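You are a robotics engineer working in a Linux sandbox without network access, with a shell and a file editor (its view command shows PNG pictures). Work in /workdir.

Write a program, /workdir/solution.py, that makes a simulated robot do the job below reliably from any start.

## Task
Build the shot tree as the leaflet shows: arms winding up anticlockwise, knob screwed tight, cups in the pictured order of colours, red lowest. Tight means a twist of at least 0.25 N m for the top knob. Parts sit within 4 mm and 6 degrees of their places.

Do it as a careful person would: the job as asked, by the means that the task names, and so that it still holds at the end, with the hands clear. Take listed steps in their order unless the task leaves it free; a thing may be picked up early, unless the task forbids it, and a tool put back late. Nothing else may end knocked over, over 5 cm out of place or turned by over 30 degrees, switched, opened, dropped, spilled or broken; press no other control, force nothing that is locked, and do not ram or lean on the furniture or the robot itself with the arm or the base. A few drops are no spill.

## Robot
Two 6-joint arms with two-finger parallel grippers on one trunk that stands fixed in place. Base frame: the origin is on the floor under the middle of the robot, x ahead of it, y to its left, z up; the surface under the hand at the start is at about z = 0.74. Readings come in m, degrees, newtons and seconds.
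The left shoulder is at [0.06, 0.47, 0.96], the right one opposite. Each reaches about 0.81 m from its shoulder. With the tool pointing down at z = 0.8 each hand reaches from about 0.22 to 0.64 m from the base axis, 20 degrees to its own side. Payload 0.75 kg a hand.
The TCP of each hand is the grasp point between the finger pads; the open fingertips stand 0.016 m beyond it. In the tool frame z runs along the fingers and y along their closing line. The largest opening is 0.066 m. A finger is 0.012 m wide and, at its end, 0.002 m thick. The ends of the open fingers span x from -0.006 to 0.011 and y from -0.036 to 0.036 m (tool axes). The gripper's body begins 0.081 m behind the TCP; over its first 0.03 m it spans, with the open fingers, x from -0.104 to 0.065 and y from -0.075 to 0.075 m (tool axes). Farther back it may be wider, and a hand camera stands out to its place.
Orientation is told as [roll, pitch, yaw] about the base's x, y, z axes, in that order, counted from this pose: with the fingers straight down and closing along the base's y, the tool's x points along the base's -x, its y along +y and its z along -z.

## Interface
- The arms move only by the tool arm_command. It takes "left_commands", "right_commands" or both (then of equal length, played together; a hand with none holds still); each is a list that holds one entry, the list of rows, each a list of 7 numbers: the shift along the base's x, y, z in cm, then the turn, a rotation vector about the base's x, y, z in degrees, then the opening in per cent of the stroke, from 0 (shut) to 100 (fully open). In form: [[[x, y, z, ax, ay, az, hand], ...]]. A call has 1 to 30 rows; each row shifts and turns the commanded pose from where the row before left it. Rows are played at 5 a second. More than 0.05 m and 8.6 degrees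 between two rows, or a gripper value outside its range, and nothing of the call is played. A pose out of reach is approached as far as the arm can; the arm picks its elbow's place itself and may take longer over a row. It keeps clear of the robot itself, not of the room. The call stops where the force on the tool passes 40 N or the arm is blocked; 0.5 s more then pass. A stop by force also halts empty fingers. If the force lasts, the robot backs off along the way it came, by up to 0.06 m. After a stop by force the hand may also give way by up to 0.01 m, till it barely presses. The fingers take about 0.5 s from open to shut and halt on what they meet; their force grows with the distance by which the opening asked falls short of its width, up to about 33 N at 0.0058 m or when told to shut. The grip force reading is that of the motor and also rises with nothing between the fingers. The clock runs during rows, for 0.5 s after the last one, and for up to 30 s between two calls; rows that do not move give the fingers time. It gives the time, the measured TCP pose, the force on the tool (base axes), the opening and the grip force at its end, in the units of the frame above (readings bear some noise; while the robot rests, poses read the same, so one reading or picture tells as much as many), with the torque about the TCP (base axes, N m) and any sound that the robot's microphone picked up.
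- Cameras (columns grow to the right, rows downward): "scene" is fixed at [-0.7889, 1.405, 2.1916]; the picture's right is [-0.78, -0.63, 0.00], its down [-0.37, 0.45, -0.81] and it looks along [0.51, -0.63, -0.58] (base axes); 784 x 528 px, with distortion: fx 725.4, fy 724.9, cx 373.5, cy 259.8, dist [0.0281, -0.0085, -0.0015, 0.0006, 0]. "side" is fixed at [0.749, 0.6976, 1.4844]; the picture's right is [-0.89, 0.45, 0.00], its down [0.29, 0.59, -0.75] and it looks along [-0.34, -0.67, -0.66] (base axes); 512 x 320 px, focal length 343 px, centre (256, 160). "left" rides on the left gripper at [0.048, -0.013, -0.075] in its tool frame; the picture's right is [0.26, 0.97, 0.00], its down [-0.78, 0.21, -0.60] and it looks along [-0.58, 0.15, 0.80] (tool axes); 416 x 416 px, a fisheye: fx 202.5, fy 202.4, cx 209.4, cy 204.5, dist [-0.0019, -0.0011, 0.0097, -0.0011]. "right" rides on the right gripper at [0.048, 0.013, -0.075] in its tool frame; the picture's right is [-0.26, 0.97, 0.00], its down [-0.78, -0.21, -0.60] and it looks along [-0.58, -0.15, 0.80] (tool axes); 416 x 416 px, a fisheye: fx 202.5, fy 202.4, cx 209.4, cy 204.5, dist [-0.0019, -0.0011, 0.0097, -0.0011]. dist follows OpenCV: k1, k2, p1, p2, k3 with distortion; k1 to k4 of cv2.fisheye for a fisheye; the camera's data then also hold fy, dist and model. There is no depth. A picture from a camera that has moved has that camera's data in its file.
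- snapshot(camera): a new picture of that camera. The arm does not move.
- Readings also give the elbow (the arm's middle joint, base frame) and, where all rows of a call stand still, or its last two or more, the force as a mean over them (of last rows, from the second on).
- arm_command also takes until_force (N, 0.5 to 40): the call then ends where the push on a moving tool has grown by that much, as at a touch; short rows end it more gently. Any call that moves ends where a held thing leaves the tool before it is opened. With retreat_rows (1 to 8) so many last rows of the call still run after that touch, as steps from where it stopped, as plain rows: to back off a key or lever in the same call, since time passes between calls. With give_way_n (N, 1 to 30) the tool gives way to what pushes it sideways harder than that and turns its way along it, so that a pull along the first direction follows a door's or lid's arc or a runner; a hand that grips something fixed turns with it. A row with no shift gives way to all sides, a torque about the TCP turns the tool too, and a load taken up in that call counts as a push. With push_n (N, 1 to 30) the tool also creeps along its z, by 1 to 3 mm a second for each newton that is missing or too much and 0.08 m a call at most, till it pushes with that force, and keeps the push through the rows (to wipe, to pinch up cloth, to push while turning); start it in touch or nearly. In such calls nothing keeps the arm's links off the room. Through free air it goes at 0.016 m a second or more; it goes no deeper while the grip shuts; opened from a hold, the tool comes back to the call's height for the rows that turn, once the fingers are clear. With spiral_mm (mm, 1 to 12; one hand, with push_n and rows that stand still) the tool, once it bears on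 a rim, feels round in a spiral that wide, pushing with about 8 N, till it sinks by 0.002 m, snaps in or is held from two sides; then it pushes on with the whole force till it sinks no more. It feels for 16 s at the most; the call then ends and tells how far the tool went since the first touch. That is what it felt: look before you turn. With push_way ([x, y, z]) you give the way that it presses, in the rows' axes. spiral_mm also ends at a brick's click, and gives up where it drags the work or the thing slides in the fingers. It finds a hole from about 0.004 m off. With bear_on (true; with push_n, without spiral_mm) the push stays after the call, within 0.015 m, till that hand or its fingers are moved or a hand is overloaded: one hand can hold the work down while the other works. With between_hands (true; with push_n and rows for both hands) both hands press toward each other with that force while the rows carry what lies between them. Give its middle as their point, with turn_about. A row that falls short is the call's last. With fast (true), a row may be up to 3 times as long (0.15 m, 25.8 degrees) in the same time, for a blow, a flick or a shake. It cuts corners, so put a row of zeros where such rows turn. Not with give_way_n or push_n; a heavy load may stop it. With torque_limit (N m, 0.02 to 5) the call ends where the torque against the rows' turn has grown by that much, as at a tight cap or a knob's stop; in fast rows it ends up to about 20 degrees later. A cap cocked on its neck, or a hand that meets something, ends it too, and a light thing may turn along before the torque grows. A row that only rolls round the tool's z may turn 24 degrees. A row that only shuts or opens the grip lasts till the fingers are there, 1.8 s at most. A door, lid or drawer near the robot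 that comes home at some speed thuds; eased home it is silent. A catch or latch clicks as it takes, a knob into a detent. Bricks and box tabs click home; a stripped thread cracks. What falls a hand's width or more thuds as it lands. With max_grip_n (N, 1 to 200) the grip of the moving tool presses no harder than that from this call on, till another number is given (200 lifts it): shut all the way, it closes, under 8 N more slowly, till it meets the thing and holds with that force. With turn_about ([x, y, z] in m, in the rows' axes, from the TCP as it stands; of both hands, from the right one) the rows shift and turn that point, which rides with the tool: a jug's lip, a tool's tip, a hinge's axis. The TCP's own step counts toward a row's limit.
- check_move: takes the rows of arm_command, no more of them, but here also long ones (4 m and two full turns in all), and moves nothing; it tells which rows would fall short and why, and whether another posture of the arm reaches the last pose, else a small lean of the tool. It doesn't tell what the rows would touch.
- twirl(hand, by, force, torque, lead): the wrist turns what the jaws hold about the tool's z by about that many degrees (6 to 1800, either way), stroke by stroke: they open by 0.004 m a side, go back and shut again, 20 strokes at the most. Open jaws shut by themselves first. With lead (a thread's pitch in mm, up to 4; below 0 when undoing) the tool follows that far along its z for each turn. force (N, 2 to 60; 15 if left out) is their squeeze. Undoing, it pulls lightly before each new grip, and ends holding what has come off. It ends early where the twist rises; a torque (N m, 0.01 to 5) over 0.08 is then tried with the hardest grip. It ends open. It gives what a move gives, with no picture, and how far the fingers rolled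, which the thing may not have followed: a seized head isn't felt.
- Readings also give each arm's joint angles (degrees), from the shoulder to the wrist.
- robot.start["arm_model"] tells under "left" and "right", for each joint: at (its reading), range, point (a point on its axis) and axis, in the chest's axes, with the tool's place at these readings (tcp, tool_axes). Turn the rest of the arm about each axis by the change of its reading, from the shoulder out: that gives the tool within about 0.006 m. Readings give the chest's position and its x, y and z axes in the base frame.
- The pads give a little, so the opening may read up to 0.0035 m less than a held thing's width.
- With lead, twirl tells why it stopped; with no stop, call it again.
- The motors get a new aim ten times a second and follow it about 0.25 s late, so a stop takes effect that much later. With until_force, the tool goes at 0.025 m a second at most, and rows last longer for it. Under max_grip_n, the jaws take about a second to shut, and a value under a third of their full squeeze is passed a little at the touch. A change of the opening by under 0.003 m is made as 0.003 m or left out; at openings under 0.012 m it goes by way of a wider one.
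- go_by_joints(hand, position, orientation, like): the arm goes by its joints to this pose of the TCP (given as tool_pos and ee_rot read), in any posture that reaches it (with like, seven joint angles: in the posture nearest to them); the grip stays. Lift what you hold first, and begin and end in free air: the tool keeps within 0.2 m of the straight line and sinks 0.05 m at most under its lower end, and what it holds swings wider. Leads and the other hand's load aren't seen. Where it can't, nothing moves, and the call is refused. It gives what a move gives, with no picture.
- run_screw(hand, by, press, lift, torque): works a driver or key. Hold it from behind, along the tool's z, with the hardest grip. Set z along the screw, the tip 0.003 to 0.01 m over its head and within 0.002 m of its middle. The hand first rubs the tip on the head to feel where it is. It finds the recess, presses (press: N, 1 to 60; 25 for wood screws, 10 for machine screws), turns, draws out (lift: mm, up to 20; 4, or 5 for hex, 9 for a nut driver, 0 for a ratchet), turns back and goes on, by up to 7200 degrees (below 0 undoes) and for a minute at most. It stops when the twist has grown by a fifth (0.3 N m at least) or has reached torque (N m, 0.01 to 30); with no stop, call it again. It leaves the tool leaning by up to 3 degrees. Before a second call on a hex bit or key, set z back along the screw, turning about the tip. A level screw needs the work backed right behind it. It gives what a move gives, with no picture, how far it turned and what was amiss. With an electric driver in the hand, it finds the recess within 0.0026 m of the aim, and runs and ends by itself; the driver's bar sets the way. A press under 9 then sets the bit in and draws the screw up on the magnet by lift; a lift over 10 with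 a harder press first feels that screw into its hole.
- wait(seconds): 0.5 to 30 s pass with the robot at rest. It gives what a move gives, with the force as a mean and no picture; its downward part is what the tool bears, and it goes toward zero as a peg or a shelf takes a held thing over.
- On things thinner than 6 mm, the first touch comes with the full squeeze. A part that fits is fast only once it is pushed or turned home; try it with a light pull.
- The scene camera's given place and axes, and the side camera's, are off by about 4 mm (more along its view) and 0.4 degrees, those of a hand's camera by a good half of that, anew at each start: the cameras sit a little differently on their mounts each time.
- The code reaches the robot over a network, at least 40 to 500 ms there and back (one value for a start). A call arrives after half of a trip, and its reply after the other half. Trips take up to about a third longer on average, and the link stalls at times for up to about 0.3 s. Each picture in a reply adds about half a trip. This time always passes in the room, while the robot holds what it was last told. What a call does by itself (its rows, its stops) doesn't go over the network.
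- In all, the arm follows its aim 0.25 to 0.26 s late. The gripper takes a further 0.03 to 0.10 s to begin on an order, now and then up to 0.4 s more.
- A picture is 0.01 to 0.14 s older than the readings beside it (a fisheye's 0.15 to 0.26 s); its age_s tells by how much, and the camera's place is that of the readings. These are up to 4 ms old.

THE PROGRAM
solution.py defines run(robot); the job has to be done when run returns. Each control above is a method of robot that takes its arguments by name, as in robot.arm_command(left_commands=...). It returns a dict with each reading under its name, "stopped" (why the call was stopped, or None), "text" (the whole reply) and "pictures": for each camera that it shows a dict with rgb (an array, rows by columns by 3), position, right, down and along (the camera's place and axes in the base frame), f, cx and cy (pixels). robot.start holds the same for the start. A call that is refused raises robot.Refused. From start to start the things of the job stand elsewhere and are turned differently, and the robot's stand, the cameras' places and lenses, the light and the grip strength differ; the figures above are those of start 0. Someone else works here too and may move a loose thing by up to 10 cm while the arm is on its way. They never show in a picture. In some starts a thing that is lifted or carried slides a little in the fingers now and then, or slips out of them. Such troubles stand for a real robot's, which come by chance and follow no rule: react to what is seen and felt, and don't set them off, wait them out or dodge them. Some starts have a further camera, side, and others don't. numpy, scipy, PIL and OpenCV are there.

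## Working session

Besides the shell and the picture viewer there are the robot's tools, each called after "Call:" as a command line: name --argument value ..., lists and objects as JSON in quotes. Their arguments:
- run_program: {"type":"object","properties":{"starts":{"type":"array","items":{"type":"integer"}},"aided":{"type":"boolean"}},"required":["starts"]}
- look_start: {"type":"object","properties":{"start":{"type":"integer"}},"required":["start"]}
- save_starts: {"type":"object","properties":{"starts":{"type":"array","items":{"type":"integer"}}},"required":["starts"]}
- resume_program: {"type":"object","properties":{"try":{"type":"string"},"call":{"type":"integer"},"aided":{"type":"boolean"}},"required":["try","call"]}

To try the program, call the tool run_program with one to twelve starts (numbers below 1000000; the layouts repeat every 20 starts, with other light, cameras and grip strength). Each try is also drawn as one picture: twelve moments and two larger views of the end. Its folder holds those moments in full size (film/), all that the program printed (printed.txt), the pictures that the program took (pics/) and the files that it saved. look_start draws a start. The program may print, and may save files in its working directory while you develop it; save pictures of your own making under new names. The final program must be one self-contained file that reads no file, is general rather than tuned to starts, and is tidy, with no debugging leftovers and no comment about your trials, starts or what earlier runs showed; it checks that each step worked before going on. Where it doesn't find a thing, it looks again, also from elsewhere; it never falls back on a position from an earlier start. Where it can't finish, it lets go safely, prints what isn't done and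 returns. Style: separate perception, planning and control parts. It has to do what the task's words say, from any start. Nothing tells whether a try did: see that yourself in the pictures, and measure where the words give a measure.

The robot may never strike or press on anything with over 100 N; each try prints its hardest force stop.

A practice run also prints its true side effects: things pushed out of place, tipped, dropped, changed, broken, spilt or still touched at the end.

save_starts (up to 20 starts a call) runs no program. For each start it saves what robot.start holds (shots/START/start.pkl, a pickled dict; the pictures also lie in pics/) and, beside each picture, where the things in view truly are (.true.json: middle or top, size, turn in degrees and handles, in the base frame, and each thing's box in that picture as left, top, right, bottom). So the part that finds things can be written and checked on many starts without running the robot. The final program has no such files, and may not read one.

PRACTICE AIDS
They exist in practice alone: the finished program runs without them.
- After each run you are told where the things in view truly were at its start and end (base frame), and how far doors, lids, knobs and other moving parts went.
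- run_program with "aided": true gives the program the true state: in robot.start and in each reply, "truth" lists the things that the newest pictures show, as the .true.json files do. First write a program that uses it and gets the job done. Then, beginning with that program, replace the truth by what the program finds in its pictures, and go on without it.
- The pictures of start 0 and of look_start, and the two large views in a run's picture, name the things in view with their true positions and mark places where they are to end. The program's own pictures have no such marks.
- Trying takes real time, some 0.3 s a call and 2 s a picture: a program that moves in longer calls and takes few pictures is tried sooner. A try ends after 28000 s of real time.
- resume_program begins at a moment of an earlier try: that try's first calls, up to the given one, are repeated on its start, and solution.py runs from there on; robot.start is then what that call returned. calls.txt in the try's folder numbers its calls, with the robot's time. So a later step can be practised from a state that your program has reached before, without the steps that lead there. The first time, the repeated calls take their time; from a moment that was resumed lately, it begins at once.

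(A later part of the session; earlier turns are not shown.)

```bash
cd /workdir && sed -n 900,1400p final.py
```

```text
    evidence = overhead(world, views, body.colour, centre[2])
    is_round = shape is not ARM and abs(rest[2, 2]) > 0.99
    turned = pose(rot(2, np.arange(1 if is_round else 60) * 6 * DEG)) @ flat_pose(*-centre[:2]) @ rest
    scores = np.array([cv2.filter2D(evidence, -1, stencil(shape, T), borderType=cv2.BORDER_REPLICATE) for T in turned])
    best, which = scores.max(0), scores.argmax(0)
    if near is not None:
        best -= 0.3 * ramp(np.linalg.norm(GRID - near[:2], axis=2), 0.12, 0.4)
    found = []
    for _ in range(count):
        cell = np.unravel_index(best.argmax(), best.shape)
        found.append((best[cell], flat_pose(*GRID[cell]) @ turned[which[cell]]))
        best[np.linalg.norm(GRID - GRID[cell], axis=2) < 0.045] = -1
    return found


def post_yaw(views, tree):
    """The tree's turn, up to a facet, at which the post's creases lie on the sharpest edges; None if unclear."""
    yaws = yaw_of(tree.local) + np.arange(-22.5, 22.5, 1.0) * DEG
    scores = np.zeros(len(yaws))
    for view in views:
        for k, yaw in enumerate(yaws):
            T = invert(view.camera) @ flat_pose(*tree.local[:2, 3], yaw)
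            edges = edges_of(TREE, invert(T)[:3, 3], 1 / view.focal[0])
            if not edges.outer.all():
                pixels, normals, _ = project_edges(view, T, edges)
                products = np.c_[normals[:, 0] ** 2, normals.prod(1), normals[:, 1] ** 2]
                slope = np.sqrt(np.maximum((sample(view.slopes, pixels) * products).sum(1), 0))
                weight = sample(view.clear, pixels) * (edges.points[:, 2] > 0.14)
                scores[k] += (weight * np.minimum(slope, 0.05)).sum() / (weight.sum() + 100)
    return yaws[scores.argmax()] if scores.max() - np.median(scores) > 0.007 * np.sqrt(len(views)) else None


def find_parts(world, views):
    """Puts the tree, the cups, the arms and the knob on the map; those it does not find count as lost."""
    for shape, colour, count in ([(TREE, "dark", 1)] + [(CUP, colour, 1) for colour in PLAIN_COLOURS]
                                 + [(ARM, "gold", 8), (CUP, "orange", 1), (CUP, "yellow", 1), (KNOB, "dark", 1)]):
        bodies = [world.add(shape, colour) for _ in range(count)]
        for body in bodies:
            body.lost = True
        for body, (score, T) in zip(bodies, likely_poses(world, views, bodies[0], np.eye(4), count)):
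            if score > 0.25:
                world.put(body, T, ON_TABLE)


def find_tree(world, views):
    """Looks for the tree after it was moved; its arms tell how it is turned. Tells whether it is found."""
    tree = world.bodies[0]
    score, T = likely_poses(world, views, tree, np.eye(4), 1, tree.local[:3, 3])[0]
    turns = np.arange(-180, 180, 2) * DEG
    poses = T @ pose(rot(2, yaw_of(tree.local) + turns))
    match = -0.1 * np.abs(turns)
    for (_, arm), view in itertools.product(world.placed([b for b in world.bodies if b.holder is not tree]), views):
        points = moved(invert(view.camera) @ poses @ invert(tree.local) @ arm, balls_of(ARM)[:, :3])
        match += sample(view.likeness("gold"), view.project(points)).mean(1)
    if score > 0.2:
        world.put(tree, poses[match.argmax()], ON_TABLE)
    return not tree.lost


def resting_poses(shape):
    """The ways in which a part can lie on the table, upright first."""
    turns = {"arm": [rot(1, 184 * DEG), rot(0, 90 * DEG) @ rot(2, 3 * DEG), rot(0, -90 * DEG) @ rot(2, -3 * DEG)],
             "cup": [rot(1, 84.4 * DEG), rot(1, np.pi)], "knob": [rot(1, 110 * DEG), rot(1, np.pi)]}
    return [resting(shape, R) for R in [np.eye(3)] + turns[shape.name]]


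def refit(world, views, body, T, doubt, holder=None):
    """Tries a pose for a part on some views. Gives the mean quality of the fits and the fitted pose."""
    qualities, body.holder, body.local = [], holder, T
    for view in views:
        edges, share = world.visible_edges(view, body)
        if share > 0.25 and edges.outer.sum() >= 12:
            fit = fit_pose(view, invert(view.camera) @ world.pose(body), edges, view.likeness(body.colour), doubt)
            qualities.append(fit.quality * (fit.surprise < 40))
            body.local = body.local @ from_twist(fit.twist)
            doubt = np.linalg.inv(np.linalg.inv(doubt) + fit.information) + spread(1, 1)
    return np.mean(qualities or 0), body.local


def find_in_hand(world, view, body):
    """Looks for a held part that has swung round between the fingertips."""
    local = body.local
    fits = [refit(world, [view], body, T @ local, spread(4, 7), view.side) for T in swung(np.arange(-96, 97, 12) * DEG)]
    quality, T = max(fits, key=lambda fit: fit[0])
    body.local, body.seen = local, quality > 0.6
    if body.seen:
        world.put(body, T, spread(2, 2), view.side)


def reversed_arm(T):
    """The pose of an arm with its ring and its dish the other way round."""
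    middle = moved(T, np.array([[ARM_LENGTH / 2 + 0.002, 0, 0]]))[0]
    return flat_pose(*middle[:2], np.pi) @ flat_pose(*-middle[:2]) @ T


def guesses(world, views, body):
    """Poses worth trying for a part that is not where it was, each with a covariance and a holder."""
    found = [(body.local, world.shove(body) + spread(1, 1), body.holder)]
    if body.shape is CUP and body.holder is not None:
        found += [(T, spread(3, 7), body.holder) for T in ASKEW_IN_DISH]
    for rest in resting_poses(body.shape):
        for score, T in likely_poses(world, views, body, rest, 2, world.pose(body)[:3, 3]):
            for T in [] if score < 0.15 else [T, reversed_arm(T)] if body.shape is ARM else [T]:
                level = adjoint(pose(T[:3, :3].T, body.shape.centre))
                found.append((T, level @ spread((7, 7, 1), (1.5, 1.5, 9)) @ level.T, None))
                found.append((raised(T, 0.011), level @ spread(7, 8) @ level.T, None))  # on top of something
    return found


def find_again(world, views, body):
    """Looks for a lost part in some views, in any way that it can lie. Gives the quality of the fit if it is found."""
    holder, local, tries = body.holder, body.local, []
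    for T, doubt, on in guesses(world, views, body):
        quality, T = refit(world, views, body, T, doubt, on)
        if quality > 0.4:
            quality, T = refit(world, views[::-1], body, T, doubt / 6, on)
            filled = np.mean([world.filled(view, body) for view in views])
            tries.append((quality + 0.3 * filled - 0.04 * body.awry() + 0.1 * (on is not None), quality, T, on))
    score, quality, T, on = max(tries, key=lambda t: t[0], default=(0, 0, None, None))
    body.holder, body.local = holder, local
    if score < 0.85:
        return 0.0
    world.put(body, T, spread(3, 4), on)
    if on is None and not body.awry():
        world.put(body, flat_pose(*T[:2, 3], yaw_of(T)), ON_TABLE)
    return quality


# ======================================================================================================
# Planning
# ======================================================================================================

LIFT, CUP_LIFT, KNOB_LIFT = 0.055, 0.035, 0.027  # straight ways up from the table, a dish and the stud
LOW_LIFT = 0.025  # for a hand that has little room over it
CLOSE_MARGIN, TRAVEL_MARGIN = 0.003, 0.025
SIDE_ROOM = 0.635  # how far to either side the arms go, unless parts lie farther out
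EASY = 3.5  # the highest cost of a move that is made without looking for a way round
PARK = np.array([0, -30, 110, 0, 90, 0]) * DEG
# Postures of the right arm that see the whole table from above and tell all joint offsets apart.
SURVEY = DEG * np.array([
    (11, 43, 36, 54, 102, 143), (2, 36, 52, 57, 116, 25), (-15, -18, 129, 60, 74, -3), (15, 7, 81, 12, 93, -145),
    (72, 40, 45, -48, 76, -162), (51, -13, 129, -92, 33, -117), (58, 32, 54, -36, 92, -65),
    (56, 36, 49, -54, 117, -27)])

Grasp = np.dtype([("tool", float, (4, 4)), ("width", float), ("cost", float)])  # tool in the part's frame
# Poses of which a part is to reach one, the straight way down to it, and the turns that it is given there.
Goal = namedtuple("Goal", "poses lift turns", defaults=(LIFT, (0,)))
Move = namedtuple("Move", "cost side grasp pose")
NO_MOVE = Move(np.inf, None, None, None)


def mirrored(side, q):
    """A posture of the right arm, for either arm."""
    return q * (1 if side == "right" else np.array([-1, 1, 1, -1, 1, -1]))


def grasps_at(point, width, azimuths, tilts, best_tilt, cost_below=None, cost_on_top=None):
    """Grasps round a point, angles in degrees, with the camera below and on top if given a cost for it."""
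    cameras = [(on_top, cost) for on_top, cost in enumerate((cost_below, cost_on_top)) if cost is not None]
    return np.array([(pinching(np.array(point), leaning(azimuth * DEG, tilt * DEG, on_top)), width,
                      cost + ((tilt - best_tilt) / 25) ** 2)
                     for azimuth in azimuths for tilt in tilts for on_top, cost in cameras], Grasp)


def opening_for(width):
    return np.minimum(width + 0.017, STROKE)


ALL_ROUND = range(0, 360, 15)
RING_FLATS = (0, 45, -45, 135, -135, 180)
ROUND_DISH = [azimuth for azimuth in ALL_ROUND if abs(wrap(azimuth, 180)) <= 60]
THREADING_GRASPS = grasps_at((0, 0, 0.011), 2 * RING_FLAT, RING_FLATS, range(10, 45, 4), 28, cost_on_top=0)
TILTS = (5, 15, 25, 33, 40, 46, 50, 54, 60)
GRASPS = {
    "arm": np.r_[grasps_at((0, 0, 0.011), 2 * RING_FLAT, RING_FLATS, TILTS, 20, 0, 0.3),
                 grasps_at((0, 0, 0.0165), 2 * RING_FLAT, (90, -90), TILTS, 20, 1.2, 1.5),
                 grasps_at((ARM_LENGTH, 0, 0.0095), 2 * DISH_RADIUS, ROUND_DISH, TILTS, 20, 0.7, 1)],
    "cup": grasps_at((0, 0, 0.038), 0.043, ALL_ROUND, range(0, 61, 10), 25, 0, 1.5),
    "knob": grasps_at((0, 0, 0.009), 2 * KNOB_RADIUS, ALL_ROUND, TILTS, 15, 0, 1.5)}
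SCREWING_GRASPS = grasps_at((0, 0, 0.009), 2 * KNOB_RADIUS, ALL_ROUND, range(8, 41, 4), 15, 0)
STRAIGHTENING_GRASPS = grasps_at((ARM_LENGTH, 0, 0.008), 2 * DISH_RADIUS,
                                 [a for a in ROUND_DISH if abs(wrap(a, 180)) <= 45], TILTS, 20, 0, 0.5)
# Orientations of a hand that sets a part down, and the tilts up to which a part that is let go of falls upright.
ATTITUDES = np.array([rot(0, roll * DEG) @ leaning(0, tilt * DEG, on_top)
                      for roll in (0, 38, -38) for tilt in range(0, 61, 15) for on_top in (False, True)])
RIGHTS_ITSELF = {"arm": 61 * DEG, "cup": 16 * DEG, "knob": 35 * DEG}
NOT_RIGHTED = 25  # the cost of leaving a part lying


def pinches(point, width, azimuths, R=np.eye(3)):
    """Grasps from all directions about some closing lines, which R turns out of the level."""
    grasps = grasps_at(R.T @ point, width, azimuths, range(0, 360, 15), 0, 0, 0)
    grasps["tool"], grasps["cost"] = pose(R) @ grasps["tool"], 0
    return grasps


ON_ITS_SIDE = rot(0, np.pi / 2)
ANY_GRASPS = {
    "arm": np.r_[pinches((0, 0, 0.0105), 2 * RING_FLAT, (0, 45, -45)),
                 pinches((ARM_LENGTH, 0, 0.007), 2 * DISH_RADIUS, (0, 30, -30, 60, -60)),
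                 pinches((0.047, 0, 0.004), 0.008, (0,), ON_ITS_SIDE),
                 pinches((0, 0.013, 0.0105), RING_HEIGHT, (0,), ON_ITS_SIDE),
                 pinches((0, -0.013, 0.0105), RING_HEIGHT, (0,), ON_ITS_SIDE)],
    "cup": pinches((0, 0, 0.038), 0.043, range(0, 180, 15)),
    "knob": pinches((0, 0, 0.007), 2 * KNOB_RADIUS, range(0, 180, 15))}


def edge_grasps(point, width, most_short):
    """Grasps from all sides that take a part at a point or somewhat short of it, and so reach farther."""
    grasps = grasps_at(point, width, np.arange(0, 360, 7.5), (*TILTS[:-1], 57, 60, 63), 20, 0, 0.3)
    shares = np.repeat(np.linspace(0, 1, 4), len(grasps))
    grasps = np.tile(grasps, 4)
    grasps["tool"][:, :2, 3] -= most_short * shares[:, None] * unit(grasps["tool"][:, :2, 2])
    grasps["cost"] += 4 * shares ** 2
    return grasps


EDGE_GRASPS = {"arm": np.r_[edge_grasps((0, 0, 0.0165), 0.038, 0.007),
                            edge_grasps((ARM_LENGTH, 0, 0.0095), 2 * DISH_RADIUS, 0.008)],
               "cup": edge_grasps((0, 0, 0.044), 0.043, 0.012),
               "knob": edge_grasps((0, 0, 0.009), 2 * KNOB_RADIUS, 0.008)}


def awkwardness(tools):
    """A cost for hands that lean far or close along a sloping line."""
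    return ((np.pi - tilt_of(tools)) / (50 * DEG)) ** 2 + (tools[..., 2, 1] / 0.22) ** 2


def fitting(shape, T, grasps):
    """The grasps that a hand coming straight down can take on a part that lies in the pose T."""
    part = Drums([(shape, T)])

    def fits(grasp):
        hand, tools = hand_balls(opening_for(grasp["width"])), raised(T @ grasp["tool"], np.linspace(0, LIFT, 8))
        return tilt_of(tools[0]) > 105 * DEG and (part.distance(moved(tools, hand[:, :3])) > hand[:, 3]).all()

    return grasps[[fits(grasp) for grasp in grasps]]


def grasps_for(shape, T):
    """Of all grasps, those that suit a part that lies in the pose T."""
    grasps = ANY_GRASPS[shape.name].copy()
    grasps["cost"] = awkwardness(T @ grasps["tool"])
    return fitting(shape, T, grasps[grasps["cost"] < 9])


def ways_to_rest(shape, grasp):
    """Poses in which a hand with that grasp can leave a part on the table, and their costs."""
    rests = resting(shape, np.r_[np.eye(3)[None], ATTITUDES @ grasp["tool"][:3, :3].T])
    tools, hand = rests @ grasp["tool"], hand_balls(opening_for(grasp["width"]))
    centres = moved(rests, shape.centre[None])[:, 0, 2]
    free = (moved(tools, hand[:, :3])[..., 2] - hand[:, 3] > 0.003).all(1) & (tilt_of(tools) > 115 * DEG)
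    free &= moved(tools, PINCH[None])[:, 0, 2] > centres - 0.01  # else the part would fall onto the hand
    tilts = tilt_of(rests)
    costs = 0.25 * awkwardness(tools) + 60 * centres + 2 * tilts + NOT_RIGHTED * (tilts > RIGHTS_ITSELF[shape.name])
    return rests[free], costs[free]


def all_round(T):
    """The pose turned about its own upright axis in even steps."""
    return T @ pose(rot(2, np.array(ALL_ROUND) * DEG))


def clockwise(angle):
    return 0, -angle / 2, -angle


def strain(q):
    """A cost for postures near the joints' limits or near a singular one."""
    room = np.minimum(q - JOINT_MIN, JOINT_MAX - q) / DEG
    return (ramp(room, np.array([8, 10, 20, 15, 20, 8]), 0) ** 2).sum(-1) * 1.5


class Extent:
    """The part of the table that the parts were found on. The leaflet leans back somewhere beyond it."""

    def __init__(self):
        self.y = np.linspace(-0.7, 0.7, 71)
        self.far, self.near = np.full(len(self.y), 0.62), 0.3
        self.right, self.left = -0.4, 0.4

    def include(self, body):
        balls = balls_of(body.shape)
        x, y, _ = moved(body.local, balls[:, :3]).T
        aside = np.maximum(np.abs(self.y[:, None] - y) - 0.1, 0)
        self.far = np.maximum(self.far, (x + balls[:, 3] + 0.035 - aside).max(1))
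        self.near = min(self.near, (x - balls[:, 3]).min())
        self.right, self.left = min(self.right, (y - balls[:, 3]).min()), max(self.left, (y + balls[:, 3]).max())

    def inside(self, points):
        """How far points lie inside the part of the table that is fit for putting things down."""
        x, y = points[..., 0], points[..., 1]
        return np.minimum.reduce([x - self.near, 0.63 - x, y - self.right, self.left - y])

    def off_walls(self, y):
        """Distance to walls that may stand close beside the arms or the outermost parts."""
        return np.minimum(y - min(self.right - 0.08, -SIDE_ROOM), max(self.left + 0.08, SIDE_ROOM) - y)


class Room:
    """What one robot arm has to keep clear of, as the map has it now."""

    def __init__(self, planner, side, drums):
        self.world, self.extent, self.shunned = planner.world, planner.extent, planner.shunned[side]
        self.side, self.drums = side, drums

    def gaps(self, q, opening, load=None):
        """Least gaps to all else and to the table for postures q[n, 6]; load: balls in the tool's frame."""
        elbow, wrist, as_read = forward(self.side, q)
        hand = hand_balls(opening)
        balls = hand if load is None else np.vstack([hand, load])
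        points = np.concatenate([moved(self.world.tool(self.side, q), balls[:, :3]),
                                 np.stack([elbow, (elbow + wrist) / 2], 1)], 1)
        radii = np.r_[balls[:, 3], 0.04, 0.04]
        x, y, z = np.moveaxis(points, 2, 0)
        leaflet = np.interp(y, self.extent.y, self.extent.far) + 0.5 * z - x
        parked_arm = np.maximum(0.36 + SIDES[self.side] * y, x - 0.42)
        gaps = np.minimum.reduce([self.drums.distance(points), leaflet, parked_arm, self.extent.off_walls(y)]) - radii
        trunk = (moved(as_read, balls[:, :3])[..., ::2] - TRUNK_EDGE).max(2) - balls[:, 3]
        return np.minimum(gaps.min(1), trunk.min(1)), (z - radii).min(1)

    def clearance(self, q, opening, load=None):
        return np.minimum(*self.gaps(q, opening, load))

    def rate(self, tools, opening, lift=LIFT):
        """Costs of coming straight down to tool poses[n]; infinite where the hand cannot."""
        q = self.world.readings(self.side, raised(tools, np.linspace(0, lift, 4)[:, None]))
        good = within_limits(q).all(0) & (np.abs(np.diff(q, axis=0)).max((0, 2)) < 20 * DEG)
        gap = np.where(good, np.inf, 0)
        for level in q:
            left = np.flatnonzero(gap > CLOSE_MARGIN)
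            for some in np.array_split(left, len(left) // 300 + 1):
                to_things, to_table = self.gaps(level[some], opening)
                gap[some] = np.minimum.reduce([gap[some], to_things, np.where(to_table > 0.002, np.inf, 0)])
        costs = strain(q).max(0) + 3 * ramp(gap, 0.016, CLOSE_MARGIN) ** 2
        for T in self.shunned:
            near = np.linalg.norm(tools[:, :3, 3] - T[:3, 3], axis=1) < 0.09
            costs += 1.5 * near * ((tools[:, :3, :3] * T[:3, :3]).sum((1, 2)) > 1 + 2 * np.cos(20 * DEG))
        return np.where(gap > CLOSE_MARGIN, costs, np.inf)

    def rate_grasps(self, grasps, goal):
        """Costs [grasp, pose] of holding a part at each of a goal's poses."""
        costs = np.zeros((len(grasps), len(goal.poses)))
        for width, turn in itertools.product(np.unique(grasps["width"]), goal.turns):
            alike = grasps["width"] == width
            tools = (goal.poses @ flat_pose(0, 0, turn) @ grasps["tool"][alike, None]).reshape(-1, 4, 4)
            _, distinct, back = np.unique(tools.round(4).reshape(-1, 16) + 0.0, True, True, axis=0)
            rated = self.rate(tools[distinct], opening_for(width), goal.lift)
            costs[alike] = np.maximum(costs[alike], rated[back].reshape(-1, len(goal.poses)))
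        return costs

    def route(self, start, goal, opening, load=None):
        """Waypoints of a free way in joint space; a narrower one if there is no other."""
        for margin, count in ((TRAVEL_MARGIN, 120), (0.017, 400)):
            waypoints = self.search(start, goal, opening, load, margin, count)
            if waypoints is not None:
                return waypoints
        self.shunned.append(self.world.tool(self.side, goal))
        raise Trouble(f"no free way for the {self.side} arm")

    def search(self, start, goal, opening, load, margin, count):
        """Searches a roadmap of so many scattered postures, whose edges are checked only when wanted."""
        ends = np.array([start, goal])
        tools = self.world.tool(self.side, ends)
        over = self.world.readings(self.side, raised(tools, np.array([0.04, 0.09, 0.16, 0.25])[:, None]))
        back = self.world.readings(self.side, tools @ raised(np.eye(4), -np.array([0.06, 0.14])[:, None]))
        aside = self.world.readings(self.side, pose(p=circle(0.06, 0.01, corners=8)) @ tools[0])
        near = np.vstack([*over, *back, aside])
        random = np.random.default_rng(0)
        scattered = start + random.uniform(0, 1, (count, 1)) * (goal - start)
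        scattered += random.normal((0, -15, 0, 0, 0, 0), (10, 15, 15, 15, 15, 15), (count, 6)) * DEG
        nodes = np.vstack([near, scattered, mirrored(self.side, np.vstack([SURVEY, PARK]))])
        nodes = nodes[within_limits(nodes)]
        end_gaps = np.minimum(self.clearance(ends, opening, load), margin) - 0.002

        def free(q):
            to_ends = np.linalg.norm(self.world.tool(self.side, q)[:, None, :3, 3] - tools[:, :3, 3], axis=2)
            return self.clearance(q, opening, load) > np.minimum((end_gaps + 0.15 * to_ends).min(1), margin)

        nodes = np.vstack([ends, nodes[free(nodes)]])
        steps = np.abs(nodes[:, None] - nodes) * (1, 1, 0.8, 0.5, 0.5, 0.35)
        lengths, checked = np.linalg.norm(steps, axis=2) + 0.15, set()
        for _ in range(3 * count):
            distances, previous = dijkstra(lengths, indices=1, return_predecessors=True)
            if np.isinf(distances[0]):
                break
            path = [0]
            while path[-1] != 1:
                path.append(previous[path[-1]])
            for i, j in sorted(set(zip(path, path[1:])) - checked):
                if not free(np.linspace(nodes[i], nodes[j], int(steps[i, j].sum() / (1.2 * DEG)) + 3)).all():
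                    lengths[i, j] = lengths[j, i] = np.inf
                    break
                checked.add((i, j))
            else:
                return nodes[path[1:]]
        return None


class Planner:
    """Chooses hands, grasps, places to put things down and places to look from."""

    def __init__(self, world):
        self.world, self.extent = world, Extent()
        self.shunned = {side: [] for side in SIDES}  # tool poses at which something went wrong

    def room(self, side, without=(), extra=()):
        return Room(self, side, Drums([*self.world.placed(without), *extra]))

    def finished_tree(self):
        """The shapes and poses that the tree will be made of."""
        T = self.world.bodies[0].local
        return [(TREE, T)] + [(shape, T @ seat(level) @ offset)
                              for level in range(8) for shape, offset in ((ARM, np.eye(4)), (CUP, IN_DISH))]

    def access(self, body, without=(), extra=()):
        """The easiest way to take hold of a part, were some others gone and some extra shapes there."""
        T, best = self.world.pose(body), NO_MOVE
        grasps = grasps_for(body.shape, T) if body.awry() else GRASPS[body.shape.name]
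        for side in SIDES:
            costs = grasps["cost"] + self.room(side, [body, *without], extra).rate_grasps(grasps, Goal(T[None]))[:, 0]
            if costs.min(initial=np.inf) < best.cost:
                best = Move(costs.min(), side, grasps[costs.argmin()], T)
        return best

    def shut_in(self, body):
        """Whether the finished tree would leave the hands no easy way to a part."""
        return self.access(body, self.world.bodies, self.finished_tree()).cost > EASY

    def blockers(self, body):
        """The loose parts that keep the hands from a part."""
        loose = [other for other in self.world.loose() if other is not body]
        cost, side, grasp, T = self.access(body, loose)
        if side is None or self.access(body).cost < cost + EASY:
            return []
        return [other for other in loose if Room(self, side, Drums([(other.shape, other.local)])).rate_grasps(
            grasp[None], Goal(T[None]))[0, 0] > cost + 0.5]

    def holds(self, body, side, grasps, goal=None):
        """The grasps that work at a goal, or where the part is, with that cost added, and the best pose of each."""
        goal = goal or Goal(self.world.pose(body)[None])
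        costs = self.room(side, [body]).rate_grasps(grasps, goal)
        good = np.isfinite(costs.min(1))
        usable = grasps[good]
        usable["cost"] += costs.min(1)[good]
        return usable, goal.poses[costs.argmin(1)[good]]

    def direct(self, body, grasps, goal, fetch=True):
        """The best way for one hand to hold a part at a goal, and to fetch it from where it is."""
        best = NO_MOVE
        for side in SIDES:
            usable, poses = self.holds(body, side, self.holds(body, side, grasps)[0] if fetch else grasps, goal)
            if len(usable) and usable["cost"].min() < best.cost:
                k = usable["cost"].argmin()
                best = Move(usable["cost"][k], side, usable[k], poses[k])
        return best

    def stroke(self, knob):
        """The best arc for a hand to turn the knob through at a time, and the hold for it."""
        T = self.world.pose(knob)
        holds = {arc: self.direct(knob, SCREWING_GRASPS, Goal(T[None], KNOB_LIFT, clockwise(arc)), False)
                 for arc in np.array([40, 60, 80, 100]) * DEG}
        return min(holds.items(), key=lambda item: item[1].cost + 250 * DEG / item[0])

    def free_spots(self, body, rest, fall=0.0):
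        """Poses on the table, grouped by place, at which a part stands clear of all else and of the tree's reach."""
        balls, drums = balls_of(body.shape), self.world.drums([body])
        tree = self.world.bodies[0]
        post, crown = tree.local[:2, 3], CROWN + (0.1 if tree.lost else 0.012)
        centred = flat_pose(*-moved(rest, body.shape.centre[None])[0, :2]) @ rest
        footprint = moved(centred, balls[:, :3])
        radii = balls[:, 3] + fall * footprint[:, 2] * np.sin(tilt_of(rest))  # a tipped part needs room to fall
        footprint[:, 2] = 0.01
        for x, y in itertools.product(np.arange(0.28, 0.6, 0.035), np.arange(-0.49, 0.5, 0.035)):
            turns = all_round(flat_pose(x, y))
            points = moved(turns, footprint)
            gaps = np.minimum.reduce([drums.distance(points, 0.12) - 0.02, self.extent.inside(points),
                                      np.linalg.norm(points[..., :2] - post, axis=2) - crown])
            good = (gaps - radii).min(1) > 0
            if good.any():
                yield turns[good] @ centred

    def relay(self, body, grasps, goal):
        """The best first leg of taking a part to a goal by way of a stop on the table, or else of two stops."""
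        all_grasps = GRASPS[body.shape.name]
        first = {side: self.holds(body, side, all_grasps)[0] for side in SIDES}
        second = {side: self.holds(body, side, grasps, goal)[0] for side in SIDES}
        leg = self.stopover(body, first, second)
        if leg.side is None:
            leg = self.stopover(body, first, {side: all_grasps for side in SIDES if len(second[side])})
            leg = leg._replace(cost=leg.cost + EASY)
        return leg if leg.side else self.rescue(body)

    def stopover(self, body, first, second, rest=np.eye(4)):
        """The best move with one of the first grasps to a spot at which one of the second can take the part."""
        first, second = ({side: g[np.argsort(g["cost"])[:most]] for side, g in legs.items() if len(g)}
                         for legs, most in ((first, 30), (second, 100)))
        if not first or not second:
            return NO_MOVE
        rooms = {side: self.room(side, [body], self.finished_tree()) for side in SIDES}
        shoulders = np.array([SHOULDER[min(legs, key=lambda s: legs[s]["cost"][0])] for legs in (first, second)])
```

```bash
cd /workdir && sed -n 1400,1880p final.py
```

```text
        shoulders = np.array([SHOULDER[min(legs, key=lambda s: legs[s]["cost"][0])] for legs in (first, second)])
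        spots = sorted(self.free_spots(body, rest), key=lambda poses: (np.linalg.norm(
            moved(poses[0], body.shape.centre[None]) - shoulders, axis=1) ** 4).sum())
        best, workable = NO_MOVE, 0
        for poses in spots:
            onward = np.min([(rooms[side].rate_grasps(g, Goal(poses)) + g["cost"][:, None]).min(0)
                             for side, g in second.items()], 0)
            poses, onward = poses[np.isfinite(onward)], onward[np.isfinite(onward)]
            for side, g in first.items() if len(poses) else ():
                costs = rooms[side].rate_grasps(g, Goal(poses)) + g["cost"][:, None] + onward
                k, n = np.unravel_index(costs.argmin(), costs.shape)
                workable += np.isfinite(costs[k, n])
                if costs[k, n] < best.cost:
                    best = Move(costs[k, n], side, g[k], poses[n])
            if workable >= 8:
                break
        return best

    def way_down(self, body, side, grasp, rest):
        """The move to the nearest free spot at which a hand can easily leave a part in the pose rest."""
        here = self.world.pose(body)[:3, 3]
        for fall in (0.7, 0.35, 0.0):
            for poses in sorted(self.free_spots(body, rest, fall), key=lambda p: np.linalg.norm(p[0, :3, 3] - here)):
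                usable, best = self.holds(body, side, grasp[None], Goal(poses))
                if len(usable) and usable["cost"][0] < grasp["cost"] + 1:
                    return Move(usable["cost"][0], side, grasp, best[0])
        return NO_MOVE

    def rescue(self, body, first=None):
        """The best move, with any grasp or one of the first, that rights a part or lays it where that can be done."""
        shape = body.shape
        first = first or {side: self.holds(body, side, grasps_for(shape, self.world.pose(body)))[0] for side in SIDES}
        options = [(grasp["cost"] + cost, cost < NOT_RIGHTED, side, grasp, rest) for side in first
                   for grasp in first[side] for rest, cost in zip(*ways_to_rest(shape, grasp))]
        for cost, righted, side, grasp, rest in sorted(options, key=lambda option: option[0])[:6]:
            if righted:
                move = self.way_down(body, side, grasp, rest)
            else:
                onward = grasps_for(shape, rest)
                onward["cost"] += [ways_to_rest(shape, g)[1].min(initial=np.inf) for g in onward]
                move = self.stopover(body, {side: grasp[None]}, {other: onward for other in SIDES}, rest)
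            if move.side:
                return move._replace(cost=cost + EASY)
        return NO_MOVE

    def tug(self, body):
        """The best straight slide over the table that takes a part, pinched at its edge, to where it can be lifted."""
        shape, T, best = body.shape, self.world.pose(body), NO_MOVE
        balls, lifting = balls_of(shape), GRASPS[shape.name]
        lengths, headings = np.arange(1, 8) * 0.014, circle(1, 0, corners=16)
        poses = pose(p=np.multiply.outer(lengths, headings).reshape(-1, 3)) @ T
        rooms = {side: self.room(side, [body]) for side in SIDES}
        gaps = (self.world.drums([body]).distance(moved(np.r_[T[None], poses], balls[:, :3])) - balls[:, 3]).min(1)
        scraping = np.where(gaps[1:] > min(gaps[0], CLOSE_MARGIN), 0, np.inf)
        onward = np.min([(room.rate_grasps(lifting, Goal(poses)) + lifting["cost"][:, None]).min(0)
                         for room in rooms.values()], 0) + 10 * np.repeat(lengths, len(headings))
        for side, room in rooms.items():
            grasps = self.holds(body, side, EDGE_GRASPS[shape.name], Goal(T[None], LOW_LIFT))[0]
            for grasp in fitting(shape, T, grasps[np.argsort(grasps["cost"])])[:40]:
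                steps = (room.rate_grasps(grasp[None], Goal(poses, LOW_LIFT))[0] + scraping).reshape(len(lengths), -1)
                costs = grasp["cost"] + np.maximum.accumulate(steps).ravel() + onward
                if costs.min() < best.cost:
                    best = Move(costs.min(), side, grasp, poses[costs.argmin()])
        return best

    def tree_turn(self, tree, cups):
        """Which facet of the post to give the lowest arm so that the cups are easiest to set."""
        def cost(T):
            placed, total = [(TREE, T)] + [(ARM, T @ seat(level)) for level in range(8)], 0
            for level, cup in enumerate(cups):
                goal = T @ seat(level) @ IN_DISH
                nearer = "left" if cup.local[1, 3] > 0 else "right"
                grasps = GRASPS["cup"][::2]
                costs = {side: Room(self, side, Drums(placed)).rate_grasps(grasps, Goal(goal[None]))[:, 0]
                         for side in SIDES}
                total += min((costs[side] + grasps["cost"]).min(initial=20) + (side != nearer) for side in SIDES)
                placed.append((CUP, goal))
            return total

        return min(np.arange(8) * FACET, key=lambda turn: cost(tree.local @ flat_pose(0, 0, turn)))

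    def viewpoints(self, side, point, distance, steepness):
        """Free postures from which the camera sees a point about so, with their azimuths, the easiest first."""
        azimuth, tilt, steeper, farther = np.array(list(itertools.product(
            np.array(ALL_ROUND) * DEG, np.array([0, 15, 30]) * DEG, np.array([0, -10, 10]) * DEG, (0, 0.15, 0.3)))).T
        R = leaning(azimuth, tilt + 45 * DEG - steepness - steeper, False)
        eyes = point - distance * (1 + farther[:, None]) * (rot(2, azimuth) @ rot(1, steepness + steeper))[..., 0]
        q = self.world.readings(side, pose(R, eyes - R @ self.world.mounts[side][:3, 3]))
        good = np.flatnonzero(within_limits(q))
        good = good[self.room(side).clearance(q[good], STROKE) > TRAVEL_MARGIN]
        hidden = self.world.drums().hide(eyes, point + 0.045 * UP, 0.008)
        good = good[np.argsort((strain(q) + 0.5 * tilt + 2 * np.abs(steeper) + 3 * farther + 1.5 * hidden)[good])]
        return q[good], azimuth[good]


# ======================================================================================================
# Control
# ======================================================================================================

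JOINT_SAG = np.array([0, 2.3, 1.3, 7, 7, 0]) * DEG  # per metre of gravity lever
JOINT_FRICTION = np.array([0.16, 0.5, 0.4, 0.16, 0.27, 0.25]) * DEG
LOADED_FRICTION = np.array([0, 1.15, 0, 0, 0, 0]) * DEG  # per metre of gravity lever
JOINT_STOPS = np.array([175, 69.8, 178, 175, 126, 175]) * DEG  # the robot would cut a command beyond these short
ROW_SHIFT, ROW_TURN, ROWS_PER_CALL = 0.049, 8.5 * DEG, 30
ASTRAY = 0.08  # an arm that rests this far from its aim without a stop has been told another pose than was meant


def tool_reading(side, reply):
    R = Rotation.from_euler("xyz", reply[side + "_ee_rot"], degrees=True).as_matrix() @ FINGERS_DOWN
    return pose(R, np.array(reply[side + "_tool_pos"]) - TABLE_HEIGHT * UP)


def last_ways(start, path):
    """For each row of a path, the way in which each joint has last moved."""
    ways, last = [np.zeros(6)], start
    for q in path:
        moving = np.abs(q - last) > 0.04 * DEG
        ways.append(np.where(moving, np.sign(q - last), ways[-1]))
        last = np.where(moving, q, last)
    return np.array(ways[1:])


class Limb:
    """One robot arm. It follows paths of joint readings and makes up for the joints' sag and friction."""

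    def __init__(self, robot, side):
        self.robot, self.side = robot, side
        self.take(robot.start)
        self.command = self.q - self.sag(self.q)
        self.opening = STROKE
        self.miss = 0.0  # how far from its aim the tool came to rest

    def take(self, reply):
        self.q = inverse(self.side, tool_reading(self.side, reply))
        self.width = reply[self.side + "_grip_width"]
        self.torque = np.array(reply[self.side + "_ft_torque"])
        self.stopped = reply.get("stopped")

    def twist(self):
        """Torque about an upright axis, as the last joint feels it, which the arm's friction spoils least."""
        axis = forward(self.side, self.q)[2][:3, 2]
        return self.torque @ axis / axis[2]

    def sag(self, q):
        return JOINT_SAG * gravity_levers(self.side, q)

    def play(self, commands, openings=None, **options):
        """Sends one row for each joint command, or several where the step is too long for one."""
        commands = np.minimum(commands, JOINT_STOPS)
        openings = np.broadcast_to(self.opening if openings is None else openings, len(commands))
        poses = forward(self.side, np.vstack([self.command, commands]))[2]
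        rows = []
        for before, after, opening in zip(poses, poses[1:], openings):
            shift = after[:3, 3] - before[:3, 3]
            turn = Rotation.from_matrix(after[:3, :3] @ before[:3, :3].T).as_rotvec()
            n = int(max(np.linalg.norm(shift) / ROW_SHIFT, np.linalg.norm(turn) / ROW_TURN)) + 1
            rows += [np.r_[shift * 100 / n, turn / DEG / n, 100 * min(opening / STROKE, 1)].tolist()] * n
        self.command, self.opening = commands[-1], float(openings[-1])
        for first in range(0, len(rows), ROWS_PER_CALL):
            call = {self.side + "_commands": [rows[first:first + ROWS_PER_CALL]]}
            self.take(self.robot.arm_command(**call, **options))
            if self.stopped:
                self.command = self.q - self.sag(self.q)
                break

    def follow(self, path, openings=None, touching=False, ways=None, **options):
        """Goes through joint readings, one a row, and comes to rest at the last."""
        levers = gravity_levers(self.side, path)
        plain = path - JOINT_SAG * levers
        ways = last_ways(self.q, path) if ways is None else ways
        commands = plain + ways * (JOINT_FRICTION + LOADED_FRICTION * np.abs(levers))
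        if openings is not None:
            openings = np.pad(np.broadcast_to(openings, len(path)), (0, 2), mode="edge")
        self.play(np.vstack([commands, commands[-1], plain[-1]]), openings, **options)
        self.miss = apart(*forward(self.side, np.array([self.q, path[-1]]))[2])[0]
        if touching or self.stopped:
            return
        if self.miss > ASTRAY:
            self.command, self.stopped = self.q - self.sag(self.q), "it came to rest far from its aim"
        else:  # only a short miss is an error of the model to be made up for
            self.command = self.command + 0.004 / max(self.miss, 0.008) * (self.q - path[-1])

    def travel(self, waypoints, opening=None):
        """Goes straight in joint space from one waypoint to the next, easing in and out of each."""
        path, ways, start = [], [], self.q
        for end in waypoints:
            tools = forward(self.side, np.linspace(start, end, 9))[2]
            length = np.linalg.norm(np.diff(tools[:, :3, 3], axis=0), axis=1).sum()
            rows = int(max(length / 0.03, np.abs(end - start).max() / (6 * DEG))) + 2
            path.append(start + np.outer(eased(rows), end - start))
            # A joint that barely moves is shaken free of its friction by the others.
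            ways += [np.clip((end - start) / (2.5 * DEG), -1, 1)] * rows
            start = end
        self.follow(np.vstack(path), opening, ways=np.array(ways))

    def grip(self, opening, squeeze=None):
        options = {} if squeeze is None else {"max_grip_n": squeeze}
        self.play(np.array([self.command] * 2), opening, **options)


# ======================================================================================================
# Handling: looking, picking and placing, each checked by sight
# ======================================================================================================

HELD_UP = 0.013  # a hand that ends this far from its aim has met something
SQUEEZE = {"arm": 200, "cup": 9, "knob": 200, "tug": 9, "straighten": 4}  # N; 200 is the hardest grip
JUST_GRASPED = spread((1.2, 0.8, 1.2), (1.5, 2.5, 2))  # in the tool's frame


class Hands:
    """Both robot arms with their cameras, working on the map."""

    def __init__(self, robot):
        self.robot = robot
        self.limbs = {side: Limb(robot, side) for side in SIDES}
        self.world = Map({side: invert(tool_reading(side, robot.start)) @ camera_reading(robot.start["pictures"][side])
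                          for side in SIDES})
        self.planner = Planner(self.world)
        self.active = "right"  # the other arm is parked
        self.gripped = 0.0  # the width of what its hand has taken

    def held(self, side):
        return next((body for body in self.world.bodies if body.holder == side), None)

    def load(self, side):
        """Balls in the tool's frame that cover the part in a hand, or None."""
        body = self.held(side)
        return body and np.c_[moved(body.local, balls_of(body.shape)[:, :3]), balls_of(body.shape)[:, 3]]

    def picture(self, side):
        limb, picture = self.limbs[side], self.robot.snapshot(camera=side)["pictures"][side]
        return View(side, picture, self.world.mounts[side], limb.q, limb.width)

    def look(self, side):
        """Corrects the map by a new picture; loose parts that are gone from their places count as lost."""
        view = self.picture(side)
        for body in self.world.observe(view):
            body.lost = body in self.world.loose() or body.shape is CUP and body.holder not in SIDES
        return view

    def check_tree(self):
        """Makes sure that the last picture showed the tree where the map has it."""
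        tree = self.world.bodies[0]
        parts = [body for body in self.world.bodies if tree in (body, body.holder)]
        if 2 * sum(part.missed for part in parts) > sum(part.seen for part in parts):
            tree.lost = True
            raise Trouble("the tree is not where it was")

    def arrived(self, side):
        """Notes the end of a move, and makes sure that it was not stopped and that the hand has not lost its part."""
        limb, body = self.limbs[side], self.held(side)
        self.world.move(side, limb.q)
        if body:
            self.world.loosen(body, spread(0.15, 0.25))
            if limb.width < 0.4 * self.gripped:
                body.holder, body.local, body.lost = None, flat_pose(*self.world.pose(body)[:2, 3]), True
                raise Trouble(f"the {body.name} slipped out of the {side} hand")
        if limb.stopped:
            raise Trouble(f"the {side} arm was stopped: {limb.stopped}")

    def travel(self, side, q, opening=None):
        """Goes to a posture by a free way, once the other arm is parked."""
        if side != self.active:
            self.travel(self.active, mirrored(self.active, PARK))
            self.active = side
        limb, room = self.limbs[side], self.planner.room(side, [self.held(side)])
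        limb.travel(room.route(limb.q, q, max(limb.width, opening or 0), self.load(side)), opening)
        self.arrived(side)

    def trace_path(self, side, tools, **options):
        """Follows tool poses, one a row."""
        limb = self.limbs[side]
        path = self.world.readings(side, tools)
        if np.abs(np.diff(np.vstack([limb.q, path]), axis=0)).max() > 40 * DEG:
            raise Trouble(f"the {side} wrist cannot follow")
        limb.follow(path, **options)
        self.arrived(side)

    def glide(self, side, T, pace=0.012, turn_pace=4 * DEG, **options):
        """Takes the tool straight to a pose."""
        start = self.world.tool(side)
        distance, angle = apart(start, T)
        self.trace_path(side, between(start, T, eased(int(max(distance / pace, angle / turn_pace)) + 1)), **options)

    def tool_for(self, body, T):
        return T @ invert(body.local)

    def align(self, side, aim, tolerance, tries=4):
        """Looks and corrects until the tool is at aim(). tolerance: level distance, height and angle."""
        for left in range(tries, -1, -1):
            if self.limbs[side].miss > HELD_UP:
                raise Trouble(f"the {side} hand is held up")
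            self.look(side)
            now, wanted = self.world.tool(side), aim()
            off = moved(now, PINCH[None])[0] - moved(wanted, PINCH[None])[0]
            error = np.array([np.hypot(*off[:2]), abs(off[2]), apart(now, wanted)[1]])
            worst = (error / tolerance).max()
            if worst < (1 if left > 1 else 1.4) or not left:  # a last correction may well overshoot
                return worst
            self.glide(side, wanted)

    def rise(self, side, height=LIFT):
        self.glide(side, raised(self.world.tool(side), height))

    def rise_if_free(self, side, height=LIFT):
        """Rises by a height, or less if the hand or its part would come up against the tree or a standing part."""
        tools = raised(self.world.tool(side), np.linspace(0, height, 12))
        room = self.planner.room(side, [self.held(side), *(body for body in self.world.bodies if body.awry())])
        gaps = room.gaps(self.world.readings(side, tools), self.limbs[side].width, self.load(side))[0]
        closing_in = gaps[1:] < min(gaps[0] - 0.004, CLOSE_MARGIN)
        self.glide(side, tools[np.argmax(np.r_[closing_in, True])])

    def reach(self, body, side, grasp, lift=LIFT, place=None):
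        """Brings the open fingers round a part, or round the pose place() that the part is near to."""
        world = self.world

        def aim():
            if body.lost:
                raise Trouble(f"the {body.name} is not where it was")
            return (place() if place else world.pose(body)) @ grasp["tool"]

        planned = aim()
        self.travel(side, world.readings(side, raised(planned, lift)), opening_for(grasp["width"]))
        self.look(side)
        if body.holder is None:
            body.lost |= not body.seen
        else:
            self.check_tree()
        shift = apart(planned, aim())[0]
        room = self.planner.room(side, [body])
        if shift > 0.015 or shift > 0.003 and np.isinf(room.rate(aim()[None], self.limbs[side].width, lift)[0]):
            raise Trouble(f"the {body.name} has shifted")
        self.glide(side, aim())
        if self.align(side, aim, (0.0015, 0.002, 3 * DEG), 3) > 2.5:
            raise Trouble(f"cannot get the fingers round the {body.name}")

    def pick(self, body, side, grasp):
        world, limb = self.world, self.limbs[side]
        self.reach(body, side, grasp)
        limb.grip(0, SQUEEZE[body.shape.name])
        self.gripped = grasp["width"]
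        if abs(limb.width + 0.001 - self.gripped) > 0.005:
            body.lost = True
            raise Trouble(f"missed the {body.name}")
        local = invert(world.tool(side)) @ world.pose(body)
        local[1, 3] -= moved(local @ grasp["tool"], PINCH[None])[0, 1]
        to_part = adjoint(invert(pose(p=-PINCH) @ local))
        world.put(body, local, to_part @ JUST_GRASPED @ to_part.T, side)
        self.rise_if_free(side)

    def look_at_load(self, side):
        view, body = self.look(side), self.held(side)
        if not body.seen:
            find_in_hand(self.world, view, body)

    def carry(self, body, side, T):
        """Takes a held part to a pose in free air, and sees how it lies in the hand before and after."""
        self.look_at_load(side)
        q = self.world.readings(side, self.tool_for(body, T))
        if not ((q > JOINT_MIN - 3 * DEG) & (q < JOINT_MAX + 3 * DEG)).all():
            raise Trouble(f"the {body.name} has slid too far in the fingers")
        self.travel(side, q)
        self.look_at_load(side)

    def carry_to_tree(self, body, side, T):
        self.carry(body, side, T)
        self.check_tree()
        if not body.seen:
            raise Trouble(f"cannot make out the {body.name} in the hand")

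    def set_down(self, body, side, tool):
        """Lowers a held part onto something. A cup then slides up in the fingers, which shows in their opening."""
        width = self.limbs[side].width
        self.glide(side, tool, pace=0.003, touching=True)
        if body.shape is CUP:
            slid = (width - self.limbs[side].width) / 2 * CUP_HEIGHT / (CUP_RIM - CUP_FOOT)
            body.local = body.local @ flat_pose(0, 0, 0, slid)
            self.world.loosen(body, spread(1 + 0.2 * abs(slid) / MM, 1.5))

    def let_go(self, body, side, local, doubt, holder=None):
        limb = self.limbs[side]
        limb.grip(opening_for(limb.width))
        self.world.move(side, limb.q)
        self.world.put(body, local, doubt, holder)

    def put_down(self, body, side, T):
        """Sets a held part on the table."""
        self.carry(body, side, raised(T, LIFT))
        self.glide(side, self.tool_for(body, raised(T, 0.004)))
        self.look(side)
        self.set_down(body, side, self.tool_for(body, raised(T, -0.001)))
        at, upright = self.world.pose(body), tilt_of(T) < 3 * DEG
        self.let_go(body, side, flat_pose(*at[:2, 3], yaw_of(at)) if upright else at, ON_TABLE)
        body.lost = not upright  # it has yet to be seen how it settles
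        self.rise(side)
        self.look(side)
        body.lost |= not body.seen

    def shift(self, body, leg):
        self.pick(body, leg.side, leg.grasp)
        self.put_down(body, leg.side, leg.pose)
        self.find_lost()

    def tug(self, body, move):
        """Slides a lightly pinched part over the table, and looks where it has got to."""
        _, side, grasp, T = move
        limb = self.limbs[side]
        self.reach(body, side, grasp, LOW_LIFT)
        limb.grip(0, SQUEEZE["tug"])
        body.lost = True
        if limb.width < 0.6 * grasp["width"]:
            raise Trouble(f"missed the {body.name}")
        self.glide(side, raised(T, 0.003) @ grasp["tool"], pace=0.008, touching=True)
        self.let_go(body, side, T, 2 * ON_TABLE)
        self.rise_if_free(side, LOW_LIFT)
        self.look(side)
        body.lost |= not body.seen
        self.find_lost()

    def bring(self, body, grasps, goal):
        """Gets a part into a hand that can take it to a goal, by way of the table if need be. Gives that move."""
        for stops in range(3):
            move = self.planner.direct(body, grasps, goal)
            if move.cost > EASY * (1 + stops):
                leg = self.planner.relay(body, grasps, goal)
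                if leg.cost + 2 < move.cost:
                    self.shift(body, leg)
                    continue
            if move.side:
                self.pick(body, move.side, move.grasp)
                return move
            break
        raise Trouble(f"no way to take the {body.name} to its place")

    def view_from_above(self, point, distance, steepness, count):
        """Yields views of a point from different directions, with the arm at work if it can."""
        taken = []
        for side in sorted(SIDES, key=lambda s: s != self.active):
            for q, azimuth in zip(*self.planner.viewpoints(side, point, distance, steepness)):
                if len(taken) < count and all(abs(wrap(azimuth - other)) > 50 * DEG for other in taken):
                    taken.append(azimuth)
                    self.travel(side, q, STROKE)
                    yield self.look(side)

    def look_around(self, point):
        """Yields views, first of the table near a point and then of all of it."""
        yield from self.view_from_above(point, 0.3, 65 * DEG, 3)
        for side in sorted(SIDES, key=lambda s: s != self.active):
            for q in SURVEY:
                self.travel(side, mirrored(side, q), STROKE)
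                yield self.look(side)

    def search(self, body):
        """Finds a lost part, and looks at it from close by unless it is plain how it lies."""
        views = []
        for view in self.look_around(self.world.pose(body)[:3, 3]):
            views.append(view)
            if len(views) > 1 and (quality := find_again(self.world, views[-3:], body)):
                break
        else:
            raise Trouble(f"cannot find the {body.name}")
        self.planner.extent.include(body)
        if body.awry() or body.holder is None and quality < 0.92:
            views = views[-1:] + list(self.view_from_above(body.centre(), 0.16, 55 * DEG, 3))
            body.lost = True
            if not find_again(self.world, views[-3:], body):
                raise Trouble(f"cannot make out how the {body.name} lies")

    def find_lost(self):
        """Searches for the parts other than the tree that count as lost, or turn out to be lost meanwhile."""
        for body in 2 * self.world.bodies[1:]:
            if body.lost:
                self.search(body)

    def free_hands(self):
        """After trouble: puts down what a hand still holds and lifts the hand clear."""
        side = self.active
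        limb, body = self.limbs[side], self.held(side)
        if body is None and limb.opening == 0:
            limb.grip(opening_for(max(limb.width, 0.035)))
        self.world.move(side, limb.q)
```

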